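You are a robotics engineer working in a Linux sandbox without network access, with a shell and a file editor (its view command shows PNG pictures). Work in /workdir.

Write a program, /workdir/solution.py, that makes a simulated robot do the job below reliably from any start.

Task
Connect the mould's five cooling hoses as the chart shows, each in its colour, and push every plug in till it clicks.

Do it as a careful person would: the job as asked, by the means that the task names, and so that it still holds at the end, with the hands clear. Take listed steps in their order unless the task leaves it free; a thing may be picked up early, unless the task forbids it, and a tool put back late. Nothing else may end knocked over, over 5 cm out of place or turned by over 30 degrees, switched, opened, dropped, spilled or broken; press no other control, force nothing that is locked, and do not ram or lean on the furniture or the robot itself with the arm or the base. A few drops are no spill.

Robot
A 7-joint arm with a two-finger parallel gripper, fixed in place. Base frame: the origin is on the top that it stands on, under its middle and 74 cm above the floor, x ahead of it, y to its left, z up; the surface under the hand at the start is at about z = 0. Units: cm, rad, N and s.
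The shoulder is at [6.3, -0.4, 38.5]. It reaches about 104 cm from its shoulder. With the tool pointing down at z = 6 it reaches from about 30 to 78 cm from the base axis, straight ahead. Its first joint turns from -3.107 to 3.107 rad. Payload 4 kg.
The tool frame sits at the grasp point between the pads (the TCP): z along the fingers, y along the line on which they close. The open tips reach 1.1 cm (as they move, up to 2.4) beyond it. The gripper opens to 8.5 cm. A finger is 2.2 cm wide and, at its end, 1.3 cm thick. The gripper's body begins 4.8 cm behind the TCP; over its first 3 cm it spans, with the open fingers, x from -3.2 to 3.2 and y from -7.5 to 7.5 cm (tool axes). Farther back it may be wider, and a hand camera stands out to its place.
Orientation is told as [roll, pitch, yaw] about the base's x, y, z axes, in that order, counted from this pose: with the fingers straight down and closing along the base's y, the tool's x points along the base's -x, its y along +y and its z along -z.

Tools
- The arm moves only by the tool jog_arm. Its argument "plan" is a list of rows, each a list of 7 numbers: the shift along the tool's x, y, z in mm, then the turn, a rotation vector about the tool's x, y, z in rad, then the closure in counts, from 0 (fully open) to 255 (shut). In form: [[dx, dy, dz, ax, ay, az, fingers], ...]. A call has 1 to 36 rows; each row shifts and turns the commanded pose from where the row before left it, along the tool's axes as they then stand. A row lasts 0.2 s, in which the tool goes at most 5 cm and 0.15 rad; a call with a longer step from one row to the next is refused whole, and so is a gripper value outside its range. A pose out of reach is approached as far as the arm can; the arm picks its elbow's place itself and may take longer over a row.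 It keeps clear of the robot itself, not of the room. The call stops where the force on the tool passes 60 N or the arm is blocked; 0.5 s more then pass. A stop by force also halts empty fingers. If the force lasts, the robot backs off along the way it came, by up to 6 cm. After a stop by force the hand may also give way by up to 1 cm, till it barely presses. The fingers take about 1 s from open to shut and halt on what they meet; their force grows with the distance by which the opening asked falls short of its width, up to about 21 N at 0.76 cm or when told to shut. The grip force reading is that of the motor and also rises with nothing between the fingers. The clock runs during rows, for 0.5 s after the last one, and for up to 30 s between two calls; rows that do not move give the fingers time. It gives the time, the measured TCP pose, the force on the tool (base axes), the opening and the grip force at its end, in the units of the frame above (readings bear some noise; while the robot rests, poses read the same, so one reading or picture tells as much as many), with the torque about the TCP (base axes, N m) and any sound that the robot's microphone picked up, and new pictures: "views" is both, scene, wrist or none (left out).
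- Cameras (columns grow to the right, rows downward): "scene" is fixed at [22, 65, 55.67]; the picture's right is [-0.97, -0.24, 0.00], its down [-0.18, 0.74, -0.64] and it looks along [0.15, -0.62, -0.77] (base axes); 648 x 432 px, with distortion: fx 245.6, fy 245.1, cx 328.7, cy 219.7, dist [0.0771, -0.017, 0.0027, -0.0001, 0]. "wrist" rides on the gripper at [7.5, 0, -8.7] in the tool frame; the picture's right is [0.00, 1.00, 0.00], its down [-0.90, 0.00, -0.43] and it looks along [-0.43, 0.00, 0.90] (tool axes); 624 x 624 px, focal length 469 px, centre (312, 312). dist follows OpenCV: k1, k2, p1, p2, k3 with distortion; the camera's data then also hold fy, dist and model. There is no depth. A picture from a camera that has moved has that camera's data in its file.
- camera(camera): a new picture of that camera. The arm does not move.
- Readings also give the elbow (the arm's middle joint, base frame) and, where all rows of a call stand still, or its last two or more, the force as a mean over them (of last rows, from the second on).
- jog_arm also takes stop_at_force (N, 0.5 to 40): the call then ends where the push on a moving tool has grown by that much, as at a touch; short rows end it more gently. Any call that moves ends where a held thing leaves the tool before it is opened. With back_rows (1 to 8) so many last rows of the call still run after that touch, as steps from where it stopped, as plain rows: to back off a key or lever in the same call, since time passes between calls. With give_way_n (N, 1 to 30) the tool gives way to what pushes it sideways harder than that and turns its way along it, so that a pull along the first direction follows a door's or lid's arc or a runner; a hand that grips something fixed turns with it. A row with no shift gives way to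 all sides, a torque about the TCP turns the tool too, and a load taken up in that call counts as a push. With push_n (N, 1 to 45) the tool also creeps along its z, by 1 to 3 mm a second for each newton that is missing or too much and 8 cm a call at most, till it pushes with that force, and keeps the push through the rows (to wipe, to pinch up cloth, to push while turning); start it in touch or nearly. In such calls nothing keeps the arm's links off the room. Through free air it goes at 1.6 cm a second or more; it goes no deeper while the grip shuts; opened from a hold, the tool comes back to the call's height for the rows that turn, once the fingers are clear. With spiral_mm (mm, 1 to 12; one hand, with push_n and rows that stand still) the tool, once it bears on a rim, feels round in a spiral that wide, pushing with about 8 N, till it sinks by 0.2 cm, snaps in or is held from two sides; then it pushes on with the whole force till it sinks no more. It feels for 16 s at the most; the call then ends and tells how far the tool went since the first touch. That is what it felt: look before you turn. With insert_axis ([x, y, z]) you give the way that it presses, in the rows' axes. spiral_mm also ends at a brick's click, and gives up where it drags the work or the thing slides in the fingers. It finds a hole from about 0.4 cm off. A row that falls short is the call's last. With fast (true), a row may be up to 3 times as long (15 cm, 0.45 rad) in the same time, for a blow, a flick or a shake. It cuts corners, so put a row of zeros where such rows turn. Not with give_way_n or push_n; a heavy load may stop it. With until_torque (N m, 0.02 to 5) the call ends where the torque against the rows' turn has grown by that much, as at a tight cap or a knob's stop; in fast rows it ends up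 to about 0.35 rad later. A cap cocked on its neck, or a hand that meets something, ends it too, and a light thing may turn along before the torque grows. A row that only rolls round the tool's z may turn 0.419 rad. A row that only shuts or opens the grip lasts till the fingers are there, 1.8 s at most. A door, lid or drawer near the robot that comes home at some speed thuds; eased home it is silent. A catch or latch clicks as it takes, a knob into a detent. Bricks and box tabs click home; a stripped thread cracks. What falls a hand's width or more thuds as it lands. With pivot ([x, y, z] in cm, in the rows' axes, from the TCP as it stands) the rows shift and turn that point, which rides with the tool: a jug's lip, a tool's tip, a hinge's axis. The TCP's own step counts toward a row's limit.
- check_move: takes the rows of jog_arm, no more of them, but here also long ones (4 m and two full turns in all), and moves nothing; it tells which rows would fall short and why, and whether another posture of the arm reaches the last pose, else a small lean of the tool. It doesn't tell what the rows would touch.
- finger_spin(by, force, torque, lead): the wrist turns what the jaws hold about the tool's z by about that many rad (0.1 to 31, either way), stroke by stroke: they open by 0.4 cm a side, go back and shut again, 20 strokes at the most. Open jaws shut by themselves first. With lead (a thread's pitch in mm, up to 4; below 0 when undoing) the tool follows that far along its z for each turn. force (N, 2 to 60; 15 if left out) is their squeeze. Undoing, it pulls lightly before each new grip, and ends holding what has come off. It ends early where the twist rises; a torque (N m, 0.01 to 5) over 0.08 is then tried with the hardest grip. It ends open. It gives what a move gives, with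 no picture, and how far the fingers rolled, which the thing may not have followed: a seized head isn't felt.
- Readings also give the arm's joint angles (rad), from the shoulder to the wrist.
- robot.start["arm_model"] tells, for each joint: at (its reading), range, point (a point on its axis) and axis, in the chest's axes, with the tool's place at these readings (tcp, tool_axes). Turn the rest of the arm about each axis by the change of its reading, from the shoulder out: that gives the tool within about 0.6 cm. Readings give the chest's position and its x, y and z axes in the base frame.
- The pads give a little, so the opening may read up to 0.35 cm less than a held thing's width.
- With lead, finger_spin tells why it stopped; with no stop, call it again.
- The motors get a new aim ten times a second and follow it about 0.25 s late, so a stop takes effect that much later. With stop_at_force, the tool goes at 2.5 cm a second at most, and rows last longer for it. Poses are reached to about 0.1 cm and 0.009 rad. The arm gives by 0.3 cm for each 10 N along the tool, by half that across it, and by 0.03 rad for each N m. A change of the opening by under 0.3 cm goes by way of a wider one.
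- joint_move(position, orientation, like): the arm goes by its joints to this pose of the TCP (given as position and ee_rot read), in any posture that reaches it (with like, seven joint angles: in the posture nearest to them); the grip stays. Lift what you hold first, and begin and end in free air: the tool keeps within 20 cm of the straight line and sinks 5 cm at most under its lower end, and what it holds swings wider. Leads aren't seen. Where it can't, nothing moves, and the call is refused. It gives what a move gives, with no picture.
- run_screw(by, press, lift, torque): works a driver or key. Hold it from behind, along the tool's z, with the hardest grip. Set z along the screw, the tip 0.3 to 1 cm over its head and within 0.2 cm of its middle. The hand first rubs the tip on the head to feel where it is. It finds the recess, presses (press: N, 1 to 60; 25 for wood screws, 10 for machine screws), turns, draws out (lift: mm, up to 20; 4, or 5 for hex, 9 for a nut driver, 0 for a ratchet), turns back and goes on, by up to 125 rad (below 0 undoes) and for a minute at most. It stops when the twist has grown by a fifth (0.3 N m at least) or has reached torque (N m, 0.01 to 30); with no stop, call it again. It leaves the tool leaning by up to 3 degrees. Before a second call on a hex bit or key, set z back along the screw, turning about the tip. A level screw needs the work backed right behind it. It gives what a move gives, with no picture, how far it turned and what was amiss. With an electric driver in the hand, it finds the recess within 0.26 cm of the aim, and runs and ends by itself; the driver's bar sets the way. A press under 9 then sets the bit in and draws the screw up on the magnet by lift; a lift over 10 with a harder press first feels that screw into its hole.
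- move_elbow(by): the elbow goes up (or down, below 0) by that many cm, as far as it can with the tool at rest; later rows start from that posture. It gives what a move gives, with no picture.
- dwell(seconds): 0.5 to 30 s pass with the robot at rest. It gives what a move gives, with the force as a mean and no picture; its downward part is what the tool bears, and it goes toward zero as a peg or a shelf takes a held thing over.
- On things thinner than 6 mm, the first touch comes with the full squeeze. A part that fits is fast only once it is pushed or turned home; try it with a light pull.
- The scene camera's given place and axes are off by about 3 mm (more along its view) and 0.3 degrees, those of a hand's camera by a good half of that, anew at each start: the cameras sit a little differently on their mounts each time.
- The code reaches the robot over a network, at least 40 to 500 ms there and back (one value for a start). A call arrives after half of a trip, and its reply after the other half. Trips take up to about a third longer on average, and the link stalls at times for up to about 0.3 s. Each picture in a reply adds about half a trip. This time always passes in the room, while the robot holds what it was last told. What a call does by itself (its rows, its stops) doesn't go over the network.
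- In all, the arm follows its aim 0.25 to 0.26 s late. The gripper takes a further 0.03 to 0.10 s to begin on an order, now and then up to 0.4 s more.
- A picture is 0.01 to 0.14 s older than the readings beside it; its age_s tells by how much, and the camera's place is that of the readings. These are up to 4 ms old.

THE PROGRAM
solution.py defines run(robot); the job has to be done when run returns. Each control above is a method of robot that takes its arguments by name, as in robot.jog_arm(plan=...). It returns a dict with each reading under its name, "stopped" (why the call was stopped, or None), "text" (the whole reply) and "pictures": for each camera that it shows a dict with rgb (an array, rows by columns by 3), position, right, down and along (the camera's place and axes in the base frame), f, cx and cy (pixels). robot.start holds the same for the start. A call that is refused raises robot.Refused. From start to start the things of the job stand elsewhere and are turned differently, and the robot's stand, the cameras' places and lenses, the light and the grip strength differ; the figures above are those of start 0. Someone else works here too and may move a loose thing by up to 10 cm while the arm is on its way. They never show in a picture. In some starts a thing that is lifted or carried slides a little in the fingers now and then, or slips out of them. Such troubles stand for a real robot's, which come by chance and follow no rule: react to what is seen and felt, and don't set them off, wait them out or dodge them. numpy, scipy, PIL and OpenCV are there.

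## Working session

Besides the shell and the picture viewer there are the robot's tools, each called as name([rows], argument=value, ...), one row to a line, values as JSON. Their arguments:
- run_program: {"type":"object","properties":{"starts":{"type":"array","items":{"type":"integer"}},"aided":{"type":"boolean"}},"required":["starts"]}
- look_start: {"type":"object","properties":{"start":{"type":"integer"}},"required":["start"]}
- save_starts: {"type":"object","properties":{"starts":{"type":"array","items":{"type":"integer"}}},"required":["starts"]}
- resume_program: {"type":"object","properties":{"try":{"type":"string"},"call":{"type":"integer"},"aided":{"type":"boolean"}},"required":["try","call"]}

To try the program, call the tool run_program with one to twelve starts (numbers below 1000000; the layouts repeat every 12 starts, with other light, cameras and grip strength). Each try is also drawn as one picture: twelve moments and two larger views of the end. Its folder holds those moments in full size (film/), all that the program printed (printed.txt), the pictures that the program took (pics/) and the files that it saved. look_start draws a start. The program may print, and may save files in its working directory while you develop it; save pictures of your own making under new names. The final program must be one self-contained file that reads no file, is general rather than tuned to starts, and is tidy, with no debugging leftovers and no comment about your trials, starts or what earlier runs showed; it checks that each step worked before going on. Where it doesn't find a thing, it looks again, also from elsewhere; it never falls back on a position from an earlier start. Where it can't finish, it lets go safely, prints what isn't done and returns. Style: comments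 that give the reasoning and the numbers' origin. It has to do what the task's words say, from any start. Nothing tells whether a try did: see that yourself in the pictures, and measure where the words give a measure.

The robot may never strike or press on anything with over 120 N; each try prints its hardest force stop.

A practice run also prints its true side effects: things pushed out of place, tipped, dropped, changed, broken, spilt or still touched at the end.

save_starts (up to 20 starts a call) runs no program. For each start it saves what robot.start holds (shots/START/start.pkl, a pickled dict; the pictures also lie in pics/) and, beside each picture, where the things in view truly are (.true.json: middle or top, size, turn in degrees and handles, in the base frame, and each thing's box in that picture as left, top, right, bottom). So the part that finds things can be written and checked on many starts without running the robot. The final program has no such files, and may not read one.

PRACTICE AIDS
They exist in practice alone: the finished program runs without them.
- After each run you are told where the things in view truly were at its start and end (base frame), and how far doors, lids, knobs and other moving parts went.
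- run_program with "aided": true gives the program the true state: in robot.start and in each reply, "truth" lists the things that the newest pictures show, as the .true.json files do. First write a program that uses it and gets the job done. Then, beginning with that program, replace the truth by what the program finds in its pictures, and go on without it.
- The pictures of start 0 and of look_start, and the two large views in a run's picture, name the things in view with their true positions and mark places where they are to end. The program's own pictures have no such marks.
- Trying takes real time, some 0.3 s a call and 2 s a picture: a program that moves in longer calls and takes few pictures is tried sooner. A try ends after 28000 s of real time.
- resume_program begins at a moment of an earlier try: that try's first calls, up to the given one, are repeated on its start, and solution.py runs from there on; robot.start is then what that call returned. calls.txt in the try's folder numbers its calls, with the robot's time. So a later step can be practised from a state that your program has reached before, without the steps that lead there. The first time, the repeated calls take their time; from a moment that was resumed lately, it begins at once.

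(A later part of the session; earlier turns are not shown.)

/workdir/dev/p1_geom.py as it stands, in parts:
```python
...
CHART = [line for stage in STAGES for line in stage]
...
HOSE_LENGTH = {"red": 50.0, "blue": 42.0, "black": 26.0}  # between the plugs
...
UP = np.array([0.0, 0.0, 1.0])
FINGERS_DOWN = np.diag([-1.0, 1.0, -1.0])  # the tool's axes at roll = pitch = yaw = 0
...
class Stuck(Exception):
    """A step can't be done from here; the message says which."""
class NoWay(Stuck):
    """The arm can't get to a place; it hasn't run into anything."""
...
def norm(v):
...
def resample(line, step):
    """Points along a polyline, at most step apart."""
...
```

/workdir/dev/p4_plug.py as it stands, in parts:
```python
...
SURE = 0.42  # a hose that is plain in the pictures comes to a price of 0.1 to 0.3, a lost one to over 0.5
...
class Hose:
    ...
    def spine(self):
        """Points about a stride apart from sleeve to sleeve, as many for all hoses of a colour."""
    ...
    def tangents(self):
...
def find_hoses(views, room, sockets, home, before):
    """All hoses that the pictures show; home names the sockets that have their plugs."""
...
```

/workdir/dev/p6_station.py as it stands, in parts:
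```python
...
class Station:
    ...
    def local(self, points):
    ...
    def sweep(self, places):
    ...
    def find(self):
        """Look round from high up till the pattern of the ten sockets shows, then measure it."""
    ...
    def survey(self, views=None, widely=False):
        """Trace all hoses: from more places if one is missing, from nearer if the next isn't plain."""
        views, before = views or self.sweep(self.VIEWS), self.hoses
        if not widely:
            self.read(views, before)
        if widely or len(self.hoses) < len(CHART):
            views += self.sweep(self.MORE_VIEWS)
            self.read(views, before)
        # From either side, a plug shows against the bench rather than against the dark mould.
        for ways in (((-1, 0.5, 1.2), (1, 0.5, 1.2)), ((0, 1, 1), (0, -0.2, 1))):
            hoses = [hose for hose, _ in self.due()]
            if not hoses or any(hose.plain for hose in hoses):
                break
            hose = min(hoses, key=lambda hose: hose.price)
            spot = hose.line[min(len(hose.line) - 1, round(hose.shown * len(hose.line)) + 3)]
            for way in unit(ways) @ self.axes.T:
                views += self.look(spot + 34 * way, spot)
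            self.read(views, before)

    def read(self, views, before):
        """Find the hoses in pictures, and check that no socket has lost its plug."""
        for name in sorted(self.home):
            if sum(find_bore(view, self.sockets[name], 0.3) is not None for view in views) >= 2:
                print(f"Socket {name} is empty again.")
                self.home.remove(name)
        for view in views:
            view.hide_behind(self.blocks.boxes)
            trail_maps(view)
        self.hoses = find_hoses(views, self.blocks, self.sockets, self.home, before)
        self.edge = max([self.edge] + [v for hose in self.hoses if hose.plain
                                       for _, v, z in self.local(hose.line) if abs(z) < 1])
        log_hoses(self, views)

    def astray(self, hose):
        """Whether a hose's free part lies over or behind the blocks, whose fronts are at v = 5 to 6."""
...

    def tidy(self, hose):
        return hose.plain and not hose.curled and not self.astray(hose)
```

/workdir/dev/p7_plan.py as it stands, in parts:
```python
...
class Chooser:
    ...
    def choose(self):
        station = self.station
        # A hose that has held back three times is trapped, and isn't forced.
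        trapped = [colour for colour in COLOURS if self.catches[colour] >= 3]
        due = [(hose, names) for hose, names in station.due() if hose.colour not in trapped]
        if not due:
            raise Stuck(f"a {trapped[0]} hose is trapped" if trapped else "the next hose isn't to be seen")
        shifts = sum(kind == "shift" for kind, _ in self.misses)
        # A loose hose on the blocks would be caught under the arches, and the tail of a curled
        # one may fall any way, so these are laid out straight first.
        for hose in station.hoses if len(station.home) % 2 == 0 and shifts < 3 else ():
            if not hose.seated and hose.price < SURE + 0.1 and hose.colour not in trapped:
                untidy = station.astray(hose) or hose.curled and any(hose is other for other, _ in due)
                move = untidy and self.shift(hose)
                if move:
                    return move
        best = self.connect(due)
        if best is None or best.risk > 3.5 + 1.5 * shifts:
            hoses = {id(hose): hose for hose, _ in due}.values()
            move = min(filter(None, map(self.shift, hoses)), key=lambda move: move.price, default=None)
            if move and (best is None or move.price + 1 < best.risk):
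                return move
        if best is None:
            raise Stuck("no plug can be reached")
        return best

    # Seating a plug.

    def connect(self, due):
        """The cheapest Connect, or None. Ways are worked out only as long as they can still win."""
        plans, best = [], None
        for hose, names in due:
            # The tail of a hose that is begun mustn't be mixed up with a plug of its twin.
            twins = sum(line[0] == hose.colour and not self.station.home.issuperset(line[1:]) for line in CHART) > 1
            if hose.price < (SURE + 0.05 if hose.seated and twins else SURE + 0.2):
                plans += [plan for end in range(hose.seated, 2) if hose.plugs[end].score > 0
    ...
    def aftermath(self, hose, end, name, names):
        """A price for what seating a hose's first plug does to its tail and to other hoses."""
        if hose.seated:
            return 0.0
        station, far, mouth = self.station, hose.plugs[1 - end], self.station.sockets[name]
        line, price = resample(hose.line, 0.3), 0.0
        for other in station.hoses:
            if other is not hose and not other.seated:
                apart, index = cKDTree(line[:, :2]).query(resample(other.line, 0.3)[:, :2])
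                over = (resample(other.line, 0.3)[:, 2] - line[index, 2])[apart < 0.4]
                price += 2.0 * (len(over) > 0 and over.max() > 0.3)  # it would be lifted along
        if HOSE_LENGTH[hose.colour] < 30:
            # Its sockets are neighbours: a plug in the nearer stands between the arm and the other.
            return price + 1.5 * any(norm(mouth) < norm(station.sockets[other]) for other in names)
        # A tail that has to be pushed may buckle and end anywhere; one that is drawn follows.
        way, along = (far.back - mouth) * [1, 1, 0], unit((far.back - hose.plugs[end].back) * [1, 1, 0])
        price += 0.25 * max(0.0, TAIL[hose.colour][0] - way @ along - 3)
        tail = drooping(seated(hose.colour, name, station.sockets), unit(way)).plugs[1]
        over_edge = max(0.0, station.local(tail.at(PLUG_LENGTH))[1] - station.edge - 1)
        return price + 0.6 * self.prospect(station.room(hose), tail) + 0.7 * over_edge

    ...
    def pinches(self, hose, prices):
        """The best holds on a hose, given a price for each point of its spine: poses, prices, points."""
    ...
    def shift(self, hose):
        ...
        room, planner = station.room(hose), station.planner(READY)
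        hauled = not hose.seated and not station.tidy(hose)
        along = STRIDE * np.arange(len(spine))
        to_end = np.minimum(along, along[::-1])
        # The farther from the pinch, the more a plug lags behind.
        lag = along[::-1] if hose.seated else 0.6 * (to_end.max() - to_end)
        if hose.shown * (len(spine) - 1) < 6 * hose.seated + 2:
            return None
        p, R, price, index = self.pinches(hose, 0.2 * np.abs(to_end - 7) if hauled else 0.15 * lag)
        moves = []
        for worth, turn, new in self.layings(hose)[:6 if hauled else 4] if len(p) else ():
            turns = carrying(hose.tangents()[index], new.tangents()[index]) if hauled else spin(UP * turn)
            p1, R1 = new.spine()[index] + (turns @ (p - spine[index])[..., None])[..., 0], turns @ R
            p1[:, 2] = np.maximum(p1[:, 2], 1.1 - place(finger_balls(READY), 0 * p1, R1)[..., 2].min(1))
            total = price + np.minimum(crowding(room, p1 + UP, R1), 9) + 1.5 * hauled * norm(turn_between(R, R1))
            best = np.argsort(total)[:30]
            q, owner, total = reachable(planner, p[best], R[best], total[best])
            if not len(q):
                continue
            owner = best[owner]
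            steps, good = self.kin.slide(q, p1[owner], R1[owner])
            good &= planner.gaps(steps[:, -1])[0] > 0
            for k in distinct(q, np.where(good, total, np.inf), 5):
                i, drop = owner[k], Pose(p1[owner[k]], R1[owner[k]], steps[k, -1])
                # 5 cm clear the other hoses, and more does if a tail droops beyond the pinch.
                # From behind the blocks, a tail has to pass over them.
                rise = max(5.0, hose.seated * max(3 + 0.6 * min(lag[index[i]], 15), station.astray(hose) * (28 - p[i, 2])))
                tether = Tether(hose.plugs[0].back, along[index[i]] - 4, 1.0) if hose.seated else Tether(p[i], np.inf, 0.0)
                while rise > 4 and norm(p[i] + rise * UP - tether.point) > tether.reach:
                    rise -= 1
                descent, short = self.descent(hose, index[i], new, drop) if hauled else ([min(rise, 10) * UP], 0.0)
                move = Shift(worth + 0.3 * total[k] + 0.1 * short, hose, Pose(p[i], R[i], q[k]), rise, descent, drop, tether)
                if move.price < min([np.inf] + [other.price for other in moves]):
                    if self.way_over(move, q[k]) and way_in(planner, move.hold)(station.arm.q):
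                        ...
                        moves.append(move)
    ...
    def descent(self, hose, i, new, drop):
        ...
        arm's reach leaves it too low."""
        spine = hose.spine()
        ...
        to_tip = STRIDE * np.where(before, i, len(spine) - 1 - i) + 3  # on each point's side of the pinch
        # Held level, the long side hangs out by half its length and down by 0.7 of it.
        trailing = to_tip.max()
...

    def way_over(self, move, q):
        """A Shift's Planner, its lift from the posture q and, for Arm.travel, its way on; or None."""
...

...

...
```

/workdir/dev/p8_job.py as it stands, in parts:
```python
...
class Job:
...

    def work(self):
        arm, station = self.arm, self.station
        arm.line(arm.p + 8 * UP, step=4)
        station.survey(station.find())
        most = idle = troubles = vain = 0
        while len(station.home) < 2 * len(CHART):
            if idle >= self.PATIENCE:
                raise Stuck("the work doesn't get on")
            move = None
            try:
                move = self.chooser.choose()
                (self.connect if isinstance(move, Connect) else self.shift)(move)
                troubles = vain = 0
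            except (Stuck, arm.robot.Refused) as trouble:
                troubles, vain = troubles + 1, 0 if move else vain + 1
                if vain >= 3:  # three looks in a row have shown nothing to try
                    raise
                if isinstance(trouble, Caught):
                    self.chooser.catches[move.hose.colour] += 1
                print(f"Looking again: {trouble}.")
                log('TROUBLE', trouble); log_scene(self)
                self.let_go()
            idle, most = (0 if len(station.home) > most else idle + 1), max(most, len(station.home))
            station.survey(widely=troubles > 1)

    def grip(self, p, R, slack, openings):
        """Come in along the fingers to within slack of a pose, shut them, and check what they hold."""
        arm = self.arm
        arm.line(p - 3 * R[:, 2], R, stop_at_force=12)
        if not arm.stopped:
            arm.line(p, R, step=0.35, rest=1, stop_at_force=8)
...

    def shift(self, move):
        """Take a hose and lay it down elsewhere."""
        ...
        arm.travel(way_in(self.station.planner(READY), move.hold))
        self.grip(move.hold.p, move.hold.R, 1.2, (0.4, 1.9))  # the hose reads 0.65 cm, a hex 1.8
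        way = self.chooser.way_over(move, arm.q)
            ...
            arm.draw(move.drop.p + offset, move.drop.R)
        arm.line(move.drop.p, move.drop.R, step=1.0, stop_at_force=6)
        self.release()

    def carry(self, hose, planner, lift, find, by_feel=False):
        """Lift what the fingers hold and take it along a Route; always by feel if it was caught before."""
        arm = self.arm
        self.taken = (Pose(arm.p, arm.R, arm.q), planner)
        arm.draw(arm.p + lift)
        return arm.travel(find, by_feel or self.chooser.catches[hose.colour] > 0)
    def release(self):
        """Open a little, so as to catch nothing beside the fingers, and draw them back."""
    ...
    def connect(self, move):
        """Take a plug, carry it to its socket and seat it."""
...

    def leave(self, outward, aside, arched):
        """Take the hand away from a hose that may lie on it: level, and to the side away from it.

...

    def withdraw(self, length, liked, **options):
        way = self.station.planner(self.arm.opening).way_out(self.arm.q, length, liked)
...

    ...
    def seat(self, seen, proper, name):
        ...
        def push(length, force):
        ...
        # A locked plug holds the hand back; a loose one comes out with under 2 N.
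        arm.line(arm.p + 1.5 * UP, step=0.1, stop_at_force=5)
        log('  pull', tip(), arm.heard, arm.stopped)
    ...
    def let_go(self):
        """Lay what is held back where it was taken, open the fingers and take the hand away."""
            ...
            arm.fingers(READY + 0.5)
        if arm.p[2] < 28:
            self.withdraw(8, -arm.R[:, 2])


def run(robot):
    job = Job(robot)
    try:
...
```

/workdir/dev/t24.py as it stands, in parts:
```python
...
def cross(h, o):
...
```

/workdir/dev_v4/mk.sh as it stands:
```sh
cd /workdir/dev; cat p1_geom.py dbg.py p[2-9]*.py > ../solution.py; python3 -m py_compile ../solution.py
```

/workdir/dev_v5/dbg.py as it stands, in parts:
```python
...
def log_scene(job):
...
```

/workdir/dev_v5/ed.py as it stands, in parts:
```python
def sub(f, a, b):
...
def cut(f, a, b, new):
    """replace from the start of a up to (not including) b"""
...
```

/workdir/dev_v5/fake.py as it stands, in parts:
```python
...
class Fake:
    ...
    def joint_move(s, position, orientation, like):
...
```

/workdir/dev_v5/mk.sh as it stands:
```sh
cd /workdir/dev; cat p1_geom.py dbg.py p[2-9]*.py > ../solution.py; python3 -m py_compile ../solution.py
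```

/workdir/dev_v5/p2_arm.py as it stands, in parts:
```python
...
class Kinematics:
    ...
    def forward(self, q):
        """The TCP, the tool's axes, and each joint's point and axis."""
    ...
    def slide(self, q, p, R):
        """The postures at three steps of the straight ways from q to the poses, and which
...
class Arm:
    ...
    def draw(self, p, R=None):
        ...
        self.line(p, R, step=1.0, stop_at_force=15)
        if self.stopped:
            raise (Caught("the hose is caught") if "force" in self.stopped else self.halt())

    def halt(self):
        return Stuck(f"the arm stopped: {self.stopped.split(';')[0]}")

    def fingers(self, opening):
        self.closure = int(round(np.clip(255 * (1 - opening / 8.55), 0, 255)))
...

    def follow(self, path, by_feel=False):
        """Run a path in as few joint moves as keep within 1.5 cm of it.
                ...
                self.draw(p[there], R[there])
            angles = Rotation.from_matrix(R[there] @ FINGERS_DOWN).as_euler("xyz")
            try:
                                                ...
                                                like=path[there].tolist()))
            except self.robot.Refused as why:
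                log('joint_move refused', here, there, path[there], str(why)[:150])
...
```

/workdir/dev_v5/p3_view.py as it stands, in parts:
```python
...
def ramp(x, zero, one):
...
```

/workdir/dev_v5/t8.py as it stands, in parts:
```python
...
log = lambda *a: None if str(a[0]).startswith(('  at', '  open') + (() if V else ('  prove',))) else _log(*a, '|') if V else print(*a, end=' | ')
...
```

```bash
cd /workdir; cat dev/ed.py; cp -r dev dev_v6; cat > /tmp/e.py <<'EOF'
from ed import *
# --- station
sub('p6_station.py', '''    def tidy(self, hose):
        return hose.plain and not hose.curled and not self.astray(hose)''', '''    def covered(self, hose):
        """How far along a hose loose ones lie on it. Traced heights are good to about 0.3 cm,
        so a crossing that may be either way counts."""
        line, places = resample(hose.spine(), 0.3), []
        for other in self.hoses:
            if other is not hose and not other.seated and other.price < SURE + 0.1:
                points = resample(other.spine(), 0.3)
                apart, index = cKDTree(line[:, :2]).query(points[:, :2])
                places += list(0.3 * index[(apart < 0.4) & (points[:, 2] - line[index, 2] > -0.2)])
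        return places

    def tidy(self, hose):
        return hose.plain and not (hose.curled or self.astray(hose) or self.covered(hose))''')
sub('p6_station.py', '''        views, before = views or self.sweep(self.VIEWS), self.hoses
        if not widely:
            self.read(views, before)
        if widely or len(self.hoses) < len(CHART):
            views += self.sweep(self.MORE_VIEWS)
            self.read(views, before)''', '''        views, before = views or self.sweep(self.VIEWS), self.hoses
        if not widely and len(views) > 2:
            self.read(views, before)
        if widely or len(views) <= 2 or len(self.hoses) < len(CHART):
            views += self.sweep(self.MORE_VIEWS)
            if len(views) < 2:
                raise NoWay("the arm can't get to where it sees the hoses")
            self.read(views, before)''')
sub('p6_station.py', '''        self.hoses = find_hoses(views, self.blocks, self.sockets, self.home, before)
''', '''        # The coloured lines that feed the manifold come from the wall, where no loose hose can lie.
        self.hoses = [hose for hose in find_hoses(views, self.blocks, self.sockets, self.home, before)
                      if hose.seated or self.local(hose.line)[:, 1].min() > -22]
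''')
# --- plan
sub('p7_plan.py', '''        # A loose hose on the blocks would be caught under the arches, and the tail of a curled
        # one may fall any way, so these are laid out straight first.
        for hose in station.hoses if len(station.home) % 2 == 0 and shifts < 3 else ():
            if not hose.seated and hose.price < SURE + 0.1 and hose.colour not in trapped:
                untidy = station.astray(hose) or hose.curled and any(hose is other for other, _ in due)
                move = untidy and self.shift(hose)
                if move:
                    return move
        best = self.connect(due)
''', '''        # A loose hose on the blocks would be caught under the arches.
        for hose in station.hoses if len(station.home) % 2 == 0 and shifts < 3 else ():
            if not hose.seated and hose.price < SURE + 0.1 and hose.colour not in trapped:
                move = station.astray(hose) and self.shift(hose)
                if move:
                    return move
        best = self.connect(due)
        move = best and shifts < 2 and self.hampered(best.hose) and self.shift(best.hose)
        if move:
            return move
''')
sub('p7_plan.py', '''    # Seating a plug.
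''', '''    def hampered(self, hose):
        """Whether a hose had better be laid anew. The tail of a curled one may fall any way, and
        one that lies under another would lift that onto its arch."""
        crossings = self.station.covered(hose)
        if hose.seated:  # no more than 20 cm of a tail can be drawn out
            return min(crossings, default=0) > HOSE_LENGTH[hose.colour] - 18
        return hose.curled or bool(crossings)

    # Seating a plug.
''')
sub('p7_plan.py', '''        line, price = resample(hose.line, 0.3), 0.0
        for other in station.hoses:
            if other is not hose and not other.seated:
                apart, index = cKDTree(line[:, :2]).query(resample(other.line, 0.3)[:, :2])
                over = (resample(other.line, 0.3)[:, 2] - line[index, 2])[apart < 0.4]
                price += 2.0 * (len(over) > 0 and over.max() > 0.3)  # it would be lifted along
''', '''        price = 4.0 * self.hampered(hose)
''')
sub('p7_plan.py', '''        p, R, price, index = self.pinches(hose, 0.2 * np.abs(to_end - 7) if hauled else 0.15 * lag)
''', '''        # To come out from under another hose, it is taken well away from the crossing.
        crossings, price = station.covered(hose), 0.2 * np.abs(to_end - 7) if hauled else 0.15 * lag
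        if crossings and hose.seated:
            price = price + 6 * (along > min(crossings) - 7)
        elif crossings:
            price = price + 3 * ramp(np.abs(along[:, None] - crossings).min(1), 25, 5)
        p, R, price, index = self.pinches(hose, price)
''')
sub('p7_plan.py', '''                rise = max(5.0, hose.seated * max(3 + 0.6 * min(lag[index[i]], 15), station.astray(hose) * (28 - p[i, 2])))
''', '''                droop = 0.6 * min(lag[index[i]], 22 if crossings else 15)
                rise = max(5.0, hose.seated * max(3 + droop, station.astray(hose) * (28 - p[i, 2])))
''')
cut('p7_plan.py', '''        # Held level, the long side hangs out by half''', '''    def way_over(self''', '''        # Held level, the long side hangs 10 cm out, and its tip 4 cm short of its length down.
        trailing = to_tip.max()
        back = max(0.0, trailing - 10) * new.tangents()[i] * (-1 if 2 * i > len(spine) else 1)
        # What lies on or behind the blocks must be drawn over them, or over the arch that it rests on.
        hurdle = np.maximum(spine[:, 2], 10 * (self.station.local(spine)[:, 1] < 3))
        reach = np.sqrt(np.maximum(0, (to_tip + 2) ** 2 - norm((spine - drop.p - back)[:, :2]) ** 2))
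        heights = (hurdle + reach - drop.p[2])[hurdle > 5].max(initial=trailing - 2) - np.arange(0, 24, 4)
        height = heights[self.kin.slide(drop.q, drop.p + back + heights[:, None] * UP, drop.R)[1].argmax()]
        return [back + height * UP, back + min(height, trailing - 5) * UP, 6 * UP], heights[0] - height

''')
# --- job
sub('p8_job.py', '''(0.4, 1.9))''', '''(0.5, 1.9))''')
sub('p8_job.py', '''        arm.line(arm.p + 1.5 * UP, step=0.1, stop_at_force=5)''', '''        # The first 1.5 cm may go into easing the push.
        arm.line(arm.p + 3 * UP, step=0.1, stop_at_force=5)''')
EOF
(cd dev; PYTHONPATH=. python3 /tmp/e.py); sed -n '/def descent/,/def way_over/p' dev/p7_plan.py
```

```text
def sub(f, a, b):
    s = open(f).read(); assert s.count(a) == 1, (f, a[:60], s.count(a)); open(f, 'w').write(s.replace(a, b))
def cut(f, a, b, new):
    """replace from the start of a up to (not including) b"""
    s = open(f).read(); assert s.count(a) == 1, (f, a[:60], s.count(a)); i = s.index(a); j = s.index(b, i + 1) if b else len(s); open(f, 'w').write(s[:i] + new + s[j:])
    def descent(self, hose, i, new, drop):
        """A Shift's descent for a hose that is hauled by its spine's point i, and by how much the
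        arm's reach leaves it too low."""
        spine = hose.spine()
        before = np.arange(len(spine)) < i
        to_tip = STRIDE * np.where(before, i, len(spine) - 1 - i) + 3  # on each point's side of the pinch
        # Held level, the long side hangs 10 cm out, and its tip 4 cm short of its length down.
        trailing = to_tip.max()
        back = max(0.0, trailing - 10) * new.tangents()[i] * (-1 if 2 * i > len(spine) else 1)
        # What lies on or behind the blocks must be drawn over them, or over the arch that it rests on.
        hurdle = np.maximum(spine[:, 2], 10 * (self.station.local(spine)[:, 1] < 3))
        reach = np.sqrt(np.maximum(0, (to_tip + 2) ** 2 - norm((spine - drop.p - back)[:, :2]) ** 2))
        heights = (hurdle + reach - drop.p[2])[hurdle > 5].max(initial=trailing - 2) - np.arange(0, 24, 4)
        height = heights[self.kin.slide(drop.q, drop.p + back + heights[:, None] * UP, drop.R)[1].argmax()]
        return [back + height * UP, back + min(height, trailing - 5) * UP, 6 * UP], heights[0] - height

    def way_over(self, move, q):
```

```bash
cd /workdir; cat > /tmp/e.py <<'EOF'
from ed import *
cut('p8_job.py', '''    def work(self):''', '''    def grip(self''', '''    def work(self):
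        arm, station = self.arm, self.station
        arm.line(arm.p + 8 * UP, step=4)
        views = station.find()
        most = idle = troubles = vain = 0
        while True:
            move = None
            try:
                station.survey(views, widely=troubles > 1)
                if len(station.home) == 2 * len(CHART):
                    return
                if idle < self.PATIENCE:
                    move = self.chooser.choose()
                    (self.connect if isinstance(move, Connect) else self.shift)(move)
                troubles = vain = 0
            except (Stuck, arm.robot.Refused) as trouble:
                troubles, vain = troubles + 1, 0 if move else vain + 1
                if vain >= 3:  # three looks in a row have shown nothing to try
                    raise
                if isinstance(trouble, Caught):
                    self.chooser.catches[move.hose.colour] += 1
                print(f"Looking again: {trouble}.")
                log('TROUBLE', trouble); log_scene(self)
                self.let_go()
            if idle >= self.PATIENCE:
                raise Stuck("the work doesn't get on")
            idle, most = (0 if len(station.home) > most else idle + 1), max(most, len(station.home))
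            views = None

''')
EOF
sed -n 1,10p dev/p8_job.py >/dev/null; cat dev/t8.py; cat dev/fake.py; cat dev/sm.sh dev/lg.sh
```

```text
exec(open('/workdir/dev/fake.py').read())
import sys
Station.picture = lambda s, **k: None
fit_plug = lambda v, p, st: Plug(p.colour, p.back, p.axis, .9)
Job.check_held = lambda s, h: h
Job.seat = lambda s, h, p, n: None
log_plug = lambda *a: None
_log = log; V = '-v' in sys.argv; args = [a for a in sys.argv[1:] if a != '-v']
log = lambda *a: None if str(a[0]).startswith(('  at', '  open') + (() if V else ('  prove',))) else _log(*a, '|') if V else print(*a, end=' | ')
cases = [tuple(map(int, a.split(','))) for a in args]
for run, n, k in cases:
    job = job_at(run, n, k); st = job.station; print(run, n, k, ''.join(sorted(st.home)), end=' : '); t = time.process_time()
    try:
        move = job.chooser.choose(); t1 = time.process_time() - t; (job.connect if isinstance(move, Connect) else job.shift)(move)
        print('ok %.1fs' % t1, job.arm.robot.n, 'calls')
    except Stuck as e:
        tb = traceback.extract_tb(e.__traceback__); print('FAIL', e, [(f.name, f.lineno) for f in tb][1:], '%.1fs' % (time.process_time() - t))
exec(open('/workdir/dev/off.py').read())
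import traceback
class Fake:
    class Refused(Exception): pass
    def __init__(s, start, q):
        s.start = start; s.kin = Kinematics(start); s.q = np.array(q); s.op = 8.5; s.trail = []; s.n = 0
    def reply(s, **k):
        p, R = s.kin.forward(s.q)[:2]; s.n += 1
        return {'position': p, 'ee_rot': Rotation.from_matrix(R @ FINGERS_DOWN).as_euler('xyz'), 'joint angles': s.q, 'opening': s.op, 'wrist_force': [0, 0, 0], 'stopped': None, 'time': 0, **k}
    def joint_move(s, position, orientation, like):
        R = Rotation.from_euler('xyz', orientation).as_matrix() @ FINGERS_DOWN
        q = s.kin.solve(np.array([position]), R[None], np.array([like]), 10)[0][0]
        s.trail += list(np.linspace(s.q, q, 8)); s.q = q; return s.reply()
    def dwell(s, seconds): return s.reply()
    def jog_arm(s, plan, **o):
        p, R = s.kin.forward(s.q)[:2]
        for r in plan:
            p = p + R @ np.array(r[:3]) / 10; R = R @ spin(r[3:6]); s.q = s.kin.solve(p[None], R[None], s.q[None], 6)[0][0]; s.trail.append(s.q)
        s.op = max(1.47, 8.55 * (1 - plan[-1][6] / 255)); return s.reply()
def run_dir(run, n): return '/workdir/runs/%03d_start%d' % (run, n)
def start_dict(n):
    return pickle.load(open(f'/workdir/shots/{n if os.path.exists(f"/workdir/shots/{n}") else n % 12}/start.pkl', 'rb'))
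def job_at(run, n, k):
    d = pickle.load(open(run_dir(run, n) + '/survey%02d.pkl' % k, 'rb'))
    rb = Fake(start_dict(n), d['q']); job = Job(rb); st = job.station; job.arm.read(rb.reply())
    S = d['sockets']; o, ax, yaw = d['frame']; m = np.mean([S[x] for x in 'ABCD'], 0); e = S['A'] - S['C'] + S['B'] - S['D']
    st.furnish(np.r_[o[:2], yaw], np.r_[m[:2], math.atan2(e[1], e[0])]); st.sockets = S; st.mount.error = d['error']
    st.hoses = [Hose(h[0], [Plug(**p) for p in h[1]], *h[2:]) for h in d['hoses']]
    name = None
    for l in open(run_dir(run, n) + '/log.txt'):
        if l.startswith('CONNECT'): name = l.split()[3]
        if l.startswith(('  push', '  poke')) and 'snap' in l: st.home.add(name)
        if l.startswith('survey %d ' % k): break
    st.home = d.get('home', st.home); st.edge = d.get('edge', 26.5); job.d = d
    return job
_pics = {}
def views_at(run, n, d, mount, blocks, opening=8.5, after=0):
    if (run, n) not in _pics:
        fs = sorted(glob.glob(run_dir(run, n) + '/pics/*wrist.json'), key=lambda f: int(os.path.basename(f).split('_')[0]))
        _pics[run, n] = fs, np.array([json.load(open(f))['position'] for f in fs]), np.array([json.load(open(f)).get('age_s', 0) for f in fs])
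    fs, P, A = _pics[run, n]; out = []
    for k, e in enumerate(d['eyes']):
        far = norm(P - e[:3]) + (np.abs(A - d['ages'][k]) if d.get('ages') and d['ages'][k] is not None else 0)
        i = far.argmin(); v = View(loadpic(fs[i]), mount, opening); v.hide_behind(blocks); v.file = fs[i]; out.append(v)
    return out
# one line per try: sm.sh run
for d in /workdir/runs/$1_start*; do echo -n "${d##*start}: "; awk '/^CONNECT/{printf " %s/%s:", $4, $10} /^  push/{printf "%s", ($2==9?"p":$2==20?"P":$2==10?"":"X"); if ($0 ~ /snap/) printf "!"} /^  regrip/{printf "R"} /^SHIFT/{printf " shift-%s", $2} /^HELD/{printf "<HB>"} /^  shift.*haul/{h=1} /^SHIFT/{if(h)printf "(H)"; h=0} /^HEARD/{printf "<%s>", $2} /^STOPPED/{printf "<S>"} /^TROUBLE/{printf "(T)"}' $d/log.txt; echo; done
# condensed log: lg.sh run start from to width
grep -v '^  prove\|^  pull\|^  scene\|^calib' runs/$1_start$2/log.txt | awk '/^    [rb]|^  (push|at grip|opening|side|close|held|leave)/{sub(/^ +/,""); printf " | %s", $0; next} {printf "\n%s", $0}' | sed -e 's/ top [0-9]*//g; s/ cpu [0-9]*//; s/  */ /g; s/stopped in row \([0-9]*\)[^|]*/STOP\1 /g; s/\[ /[/g' | cut -c1-${5:-250} | sed -n "$3,$4p"
```

```bash
cd /workdir; cat > /tmp/e.py <<'EOF'
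from ed import *
cut('p8_job.py', '''    def work(self):''', '''    def grip(self''', '''    def work(self):
        arm, station = self.arm, self.station
        arm.line(arm.p + 8 * UP, step=4)
        views = station.find()
        most = idle = troubles = vain = 0
        while idle < self.PATIENCE:
            move = None
            try:
                station.survey(views, widely=troubles > 1)
                if len(station.home) == 2 * len(CHART):
                    return
                move = self.chooser.choose()
                (self.connect if isinstance(move, Connect) else self.shift)(move)
                troubles = vain = 0
            except (Stuck, arm.robot.Refused) as trouble:
                troubles, vain = troubles + 1, 0 if move else vain + 1
                if vain >= 3:  # three looks in a row have shown nothing to try
                    raise
                if isinstance(trouble, Caught):
                    self.chooser.catches[move.hose.colour] += 1
                print(f"Looking again: {trouble}.")
                log('TROUBLE', trouble); log_scene(self)
                self.let_go()
            idle, most = (0 if len(station.home) > most else idle + 1), max(most, len(station.home))
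            views = None
        raise Stuck("the work doesn't get on")

''')
sub('p8_job.py', '''        arm.line(move.drop.p, move.drop.R, step=1.0, stop_at_force=6)
        self.release()
''', '''        arm.line(move.drop.p, move.drop.R, step=1.0, stop_at_force=6)
        self.release()
        self.rise()
''')
sub('p8_job.py', '''        self.release()
        self.leave(outward, -(fall - outward * (fall @ outward)) / max(0.3, norm(np.cross(fall, outward))), hose.seated)
        log_scene(self)
''', '''        self.release()
        # The hose may lie on the hand, which therefore leaves level, and to the side away from it.
        aside = (outward * (fall @ outward) - fall) / max(0.3, norm(np.cross(fall, outward)))
        self.withdraw(10, outward + 0.2 * UP + 0.9 * aside)
        self.rise()
        log_scene(self)
''')
cut('p8_job.py', '''    def leave(self''', '''    def withdraw(self''', '''    def rise(self):
        """Take the hand up from among the hoses, by feel. If it is held back it has one on it,
        and goes down again to draw out to the front or to a side first."""
        arm, (along, front, _) = self.arm, self.station.axes.T
        for way in (front, front - 2 * along, front + 2 * along, None):
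            low = arm.p
            self.withdraw(min(22, 36 - low[2]), UP + 0.4 * front, stop_at_force=6)
            log('  leave', self.station.local(low), self.station.local(arm.p), bool(arm.stopped))
            if "force" not in (arm.stopped or ""):
                return
            log('HELD BACK'); log_scene(self)
            arm.line(low)
            if way is not None:
                self.withdraw(12, way, stop_at_force=12)
        raise Stuck("a hose lies on the hand")

''')
sub('p8_job.py', '''        if arm.p[2] < 28:
            self.withdraw(8, -arm.R[:, 2])
''', '''        if arm.p[2] < 28:
            self.withdraw(8, -arm.R[:, 2], stop_at_force=15)
        if arm.p[2] < 28:
            with contextlib.suppress(Stuck):
                self.rise()
''')
cut('p2_arm.py', '''            angles = Rotation.from_matrix(R[there]''', '''            except self.robot.Refused''', '''            try:
                self.go(path[there])
''')
sub('p2_arm.py', '''            if self.stopped:
                raise self.halt()
            here, reach = there, longest
''', '''            if self.stopped:
                trouble = self.halt()
                with contextlib.suppress(self.robot.Refused):
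                    self.go(path[here])  # back the way it came, off whatever it met
                raise trouble
            here, reach = there, longest
''')
sub('p2_arm.py', '''    def follow(self, path''', '''    def go(self, q):
        p, R = self.kin.forward(q)[:2]
        angles = Rotation.from_matrix(R @ FINGERS_DOWN).as_euler("xyz")
        self.read(self.robot.joint_move(position=p.tolist(), orientation=angles.tolist(), like=q.tolist()))

    def follow(self, path''')
EOF
(cd dev; PYTHONPATH=. python3 /tmp/e.py); sh dev/mk.sh; grep -h '^  leave' runs/034_start*/log.txt | head -30; grep -l 'HELD' runs/034_start*/log.txt
```

```text
  leave [-24.19  13.69  16.65] [-16.28  18.25  36.69] False
  leave [ 5.29 10.18 16.97] [ 5.09 19.39 36.94] False
  leave [-27.86  19.61  16.87] [-20.11  24.23  36.75] False
  leave [ 7.8  15.46 15.66] [11.9  23.22 35.63] False
  leave [-9.78 14.16 19.32] [-5.24 21.82 39.56] False
  leave [-34.26   8.15  16.99] [-34.17  17.11  37.21] False
  leave [-17.49   8.09  19.7 ] [-21.83  15.81  39.67] False
  leave [-0.15  7.23 25.29] [-4.5  -0.58 45.38] False
  leave [-9.47 15.29 25.41] [-23.92   6.73  39.66] False
  leave [-9.34  7.58 19.51] [-17.03  12.05  39.61] False
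  leave [ 4.77 13.06 19.49] [-3.84 10.77 39.58] False
  leave [ 3.33 10.78 19.35] [-5.39  8.46 39.42] False
  leave [ 5.22 11.32 24.19] [-10.9   15.61  38.45] False
  leave [-12.43  17.12  18.26] [-3.72 19.47 38.41] False
  leave [-8.88 10.17 19.34] [-0.08  7.79 39.45] False
  leave [-34.7    8.89  15.93] [-30.23  16.69  36.05] False
  leave [-40.09   8.25  16.64] [-32.28  12.77  36.73] False
  leave [-0.22  7.37 25.22] [-4.69 -0.61 45.25] False
  leave [-32.58  14.34  16.84] [-24.72   9.85  36.93] False
  leave [-9.24  7.66 19.4 ] [-13.68  15.41  39.44] False
  leave [-23.97  13.7   16.85] [-16.23  18.11  36.97] False
  leave [-27.61  10.2   20.62] [-27.66  10.23  42.49] False
  leave [10.34 12.71 19.29] [10.51 21.59 39.35] False
  leave [ 7.27 15.4  17.36] [11.8  23.03 37.27] False
  leave [-9.82 14.3  19.22] [-5.23 22.08 39.3 ] False
  leave [-34.15   8.09  16.73] [-34.17  17.04  36.86] False
  leave [-17.4    7.98  19.36] [-21.85  15.85  39.47] False
  leave [ 0.05  6.75 25.89] [-4.39 -1.13 45.9 ] False
  leave [-32.53  14.34  16.59] [-24.67   9.87  36.68] False
  leave [-9.29  7.7  19.25] [-13.74  15.52  39.35] False
```

```bash
cd /workdir; sed -i 's/self.withdraw(min(22, 36 - low\[2\]), UP/self.withdraw(22, UP/' dev/p8_job.py; sh dev/mk.sh; export OMP_NUM_THREADS=1; ls runs/034_start5 | head -50 | tr '\n' ' '; timeout 550 python3 dev/t8.py 34,5,1 34,5,2 34,5,3 34,5,4 34,2,1 34,2,2 34,11,1 34,11,2 34,26,1 34,38,1 2>&1 | cut -c1-330
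```

```text
calls.txt close01.pkl close03.pkl close05.pkl close07.pkl close09.pkl close11.pkl film film.png held02.pkl held04.pkl held06.pkl held08.pkl held10.pkl held12.pkl log.txt pics printed.txt scene01.jpg scene02.jpg scene03.jpg scene04.jpg scene05.jpg scene06.jpg scene07.jpg scene08.jpg scene09.jpg scene10.jpg scene11.jpg scene12.jpg scene13.jpg scene14.jpg scene15.jpg scene16.jpg scene17.jpg scene18.jpg scene19.jpg scene20.jpg scene21.jpg scene22.jpg scene23.jpg solution.py survey01.jpg survey01.pkl survey02.jpg survey02.pkl survey03.jpg survey03.pkl survey04.jpg survey04.pkl 34 5 1  : CONNECT blue 1 3 price 3.0 risk 0.1 lean 45 |   side 75 fall 136 |   leave [ 1.17 13.37 30.52] [-15.08   9.02  44.7 ] False | ok 5.0s 19 calls
34 5 2 3 : CONNECT blue 1 B price 2.5 risk 1.5 lean 25 |   side 90 fall -0 |   leave [-20.24  19.83  23.16] [-3.98 15.47 37.33] False | ok 0.4s 17 calls
34 5 3 3B :   shift red price 0.3 1.3 turn 4 rise 5 [18.56 12.07  2.73] -> [19.35 14.    3.01] haul 34 [-44.   0.  52.] short 0 |   shift red price 0.3 1.2 turn 11 rise 5 [ 0.53 14.12  2.73] -> [ 4.11 21.04  3.02] | SHIFT red |   leave [ 1.36 20.92  9.45] [ 7.72 27.27 29.53] False | ok 5.4s 14 calls
34 5 4 35B : CONNECT red 1 D price 1.8 risk 0.4 lean 35 |   side 75 fall -0 |   leave [-26.58  20.92  19.26] [-14.68   9.02  33.44] False | ok 0.3s 20 calls
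34 2 1  : CONNECT blue 1 B price 2.7 risk 0.2 lean 45 |   side 120 fall 39 |   leave [-37.67  14.09  20.37] [-28.69  14.09  40.45] False | ok 3.7s 16 calls
34 2 2 B :   shift blue price 0.1 2.5 turn 5 rise 12 [-5.39  9.99  6.93] -> [-8.1  10.93 10.32] | SHIFT blue |   leave [-11.01  14.58  15.54] [-11.01  23.57  35.62] False | ok 1.6s 12 calls
34 11 1  :   shift blue price 1.8 1.3 turn 26 rise 5 [-9.08 18.8   2.7 ] -> [-34.55  20.     3.01] haul 4 [33.5   0.   48.87] short 0 | SHIFT blue |   leave [-31.59  20.     9.35] [-31.59  28.99  29.44] False | ok 2.1s 30 calls
34 11 2  : CONNECT blue 0 B price 2.7 risk 0.1 lean 45 |   side 105 fall 40 |   leave [-23.74  14.05  28.04] [-6.91 14.06 42.21] False | ok 4.1s 20 calls
34 26 1  : CONNECT blue 0 B price 2.5 risk 0.1 lean 45 |   side 120 fall 39 |   leave [-37.67  14.07  20.4 ] [-28.68  14.08  40.48] False | ok 3.9s 16 calls
34 38 1  : CONNECT blue 0 B price 2.5 risk 0.1 lean 45 |   side 120 fall 39 |   leave [-37.68  14.07  20.42] [-28.69  14.08  40.5 ] False | ok 3.9s 16 calls
```

```bash
cd /workdir; sh dev/lg.sh 034 5 1 14 330; cat dev/t25.py; OMP_NUM_THREADS=1 python3 dev/t8.py -v 34,5,3 2>&1 | cut -c1-200 | head -30
```

```text
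survey 1 7 views t 60 | red 0.16 [-32 15 1] 0.92 [23 12 1] 0.84 | red 0.13 [19 18 1] 0.88 [-34 8 1] 0.90 | blue 0.21 [-23 18 1] 0.90 [22 7 1] 0.89 | blue 0.15 [-30 25 1] 0.88 [17 25 1] 0.88 | black 0.24 [-19 7 1] 0.70 [12 9 1] 0.80
CONNECT blue 1 3 price 3.0 risk 0.1 lean 45 | close score 0.93 moved [0.02 0.05 0.01] [-0.03 -0.01 0.02] | at grip [0. 0.01 0.01] None | opening 1.5 | side 75 fall 136 | held score 0.76 moved [0.06 -0.1 0.23] [0. 0.01 -0. ] | push 9 [0.1 -0.08 -0.88] False | push 20 [0.1 -0.06 -1.72] snap True | push 10 [0.08 -0.06 -1.71] True |
survey 2 4 views t 154 | red 0.14 [-34 8 1] 0.90 [19 18 1] 0.88 | red 0.18 [-32 14 1] 0.90 [23 12 1] 0.93 | blue 0.23 [22 7 1] 0.92 [-23 18 1] 0.85 | blue 0.18 3 [-26 14 1] 0.88 | black 0.26 [-19 7 1] 0.58 [12 9 1] 0.79
CONNECT blue 1 B price 2.5 risk 1.5 lean 25 | close score 0.92 moved [0. 0. -0.06] [-0.02 -0. 0.04] | at grip [0.03 0.03 0.03] None | opening 1.55 | side 90 fall -0 | held score 0.93 moved [-0.01 -0.09 0.01] [0.02 -0.01 -0.05] | push 9 [0.08 0.07 -0.82] False | push 20 [0.14 0.02 -1.48] snap True | push 10 [0.12 0.02 -1.48] True
survey 3 4 views t 225 | red 0.16 [-32 14 1] 0.91 [23 12 1] 0.92 | red 0.14 [-34 8 1] 0.89 [19 18 1] 0.87 | blue 0.28 3 B | blue 0.22 [-23 18 1] 0.88 [22 7 1] 0.91 | black 0.23 [-19 7 1] 0.67 [12 9 1] 0.80
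CONNECT red 0 5 price 7.3 risk 1.8 lean 45 | close score 0.94 moved [0.01 -0.01 0.03] [-0. -0.01 0. ] | at grip [-0.03 -0.01 0. ] None | opening 1.5 | side 120 fall 30 | held score 0.76 moved [0. -0.02 -0.06] [0. 0. -0.] | push 9 [0.03 -0.01 -0.8 ] False | push 20 [0.08 0.02 -1.48] snap True | push 10 [0.08 0.01 -1.47] True | le
survey 4 4 views t 319 | red 0.21 5 [24 15 1] 0.92 | red 0.13 [20 18 1] 0.90 [-33 8 1] 0.92 | blue 0.23 3 B | blue 0.21 [-23 18 1] 0.87 [22 7 1] 0.91 | black 0.36 [12 9 1] 0.77 [-18 7 1] 0.57
CONNECT red 1 D price 1.8 risk 0.4 lean 35 | close score 0.92 moved [-0.02 0.06 0.04] [0. -0. -0.] | at grip [0.12 -0.06 -0.04] None | opening 1.48 | side 75 fall -0 | held score 0.94 moved [0.1 -0.08 0.05] [0. -0. -0.] | push 9 [0.08 -0. -0.91] False | push 20 [0.08 -0.05 -1.54] snap True | push 10 [0.07 -0.02 -1.54] True
survey 5 4 views t 396 | red 0.26 D 5 | red 0.23 [-29 23 1] 0.90 [-29 8 1] 0.79 | blue 0.28 3 B | blue 0.24 [7 9 1] 0.84 [-34 16 1] 0.83 | black 0.38 [10 12 1] 0.79 [-21 7 1] 0.35
 shift red price 0.7 1.5 turn 55 rise 5 [-25.29 17.56 4.9 ] -> [-23.95 20.6 3.65] haul 5 [24.75 -0. 30.65] short 4
SHIFT red | at grip [0.01 0.02 0.05] None | opening 0.63
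survey 6 4 views t 495 | red 0.23 5 D | red 0.24 [-12 9 1] 0.81 [-30 19 1] 0.92 | blue 0.29 3 B | blue 0.25 [-29 21 1] 0.84 [6 9 2] 0.74
survey 7 7 views t 516 | red 0.26 D 5 | red 0.24 [-12 9 1] 0.65 [-30 19 1] 0.91 | blue 0.22 3 B | blue 0.28 [-29 21 1] 0.77 [6 9 2] 0.75 | black 0.45 [-20 7 1] 0.58 [11 8 1] 0.64
exec(open('/workdir/dev/fake.py').read())
import sys, re
def hoses(d, k):
    A = pickle.load(open(d + '/survey%02d.pkl' % k, 'rb')); o, ax, yaw = A['frame']
    return [Hose(h[0], [Plug(**p) for p in h[1]], *h[2:]) for h in A['hoses']], lambda p: (np.asarray(p) - o) @ ax
tiles = []
def tile(H, loc, text, marks=()):
    im = np.full((250, 400, 3), 235, np.uint8); px = lambda p: np.int32((np.asarray(p)[..., :2] * [1, -1] + [48, 33]) * 5)
    for a, b in (((-11, -5.6), (12.4, 5.6)), ((-30.6, -5), (-19.4, 5))): cv2.rectangle(im, tuple(map(int, px(a))), tuple(map(int, px(b))), (170, 170, 170), -1)
    cv2.line(im, (0, 20), (400, 20), (0, 0, 0), 1); segs = []
    for h in H:
        s = resample(loc(np.r_[[h.plugs[0].at(5.4)], h.line, [h.plugs[1].at(5.4)]]), .5); col = {'red': (220, 30, 30), 'blue': (30, 90, 230), 'black': (40, 40, 40)}[h.colour]
        segs += [(a[2], a, b, col if h.seated < 2 else tuple((c + 255) // 2 for c in col), 6 if min(i, len(s) - i) < 11 else 3) for i, (a, b) in enumerate(zip(s, s[1:]))]
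    for z, a, b, col, w in sorted(segs, key=lambda s: s[0]): cv2.line(im, tuple(map(int, px(a))), tuple(map(int, px(b))), col, w if z < 5 else w - 1)
    for m, c in zip(marks, ((0, 160, 0), (200, 120, 0))): cv2.circle(im, tuple(map(int, px(m))), 6, c, 2)
    cv2.putText(im, text, (4, 243), 0, .5, (0, 0, 0), 1); cv2.rectangle(im, (0, 0), (399, 249), (0, 0, 0), 1); return im
pat = sys.argv[1]
for d in sorted(sum((glob.glob('/workdir/runs/%03d_start%s' % (int(r.split('.')[0]), (r.split('.') + ['*'])[1])) for r in sys.argv[2:]), [])):
    act = None
    for l in open(d + '/log.txt'):
        if l.startswith('  shift'): sh = l
        if l.startswith('SHIFT'): act = sh
        if l.startswith('CONNECT'): act = l
        if l.startswith('TROUBLE') and act: act += ' TROUBLE'
        if l.startswith('survey'):
            s = int(l.split()[1])
            if act and re.search(pat, act):
                M = [np.array(x.split(), float) for x in re.findall(r'\[(.*?)\]', act)[:2]]; n = d.split('start')[1]
                tiles += [tile(*hoses(d, s - 1), f'{n}:{s - 1} ' + ' '.join(act.split()[:4]), M), tile(*hoses(d, s), f'{n}:{s} after' + ' TROUBLE' * ('TROUBLE' in act), M)]
            act = None
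save('a.png', tiles, 4); print(len(tiles))
34 5 3 3B :   prove red 0 D least 7.6 risk 4.6 total 7.9 |
  shift red price 0.3 1.3 turn 4 rise 5 [18.56 12.07  2.73] -> [19.35 14.    3.01] haul 34 [-44.   0.  52.] short 0 |
  shift red price 0.3 1.2 turn 11 rise 5 [ 0.53 14.12  2.73] -> [ 4.11 21.04  3.02] |
SHIFT red |
  leave [ 1.36 20.92  9.45] [ 7.72 27.27 29.53] False |
ok 5.4s 14 calls
```

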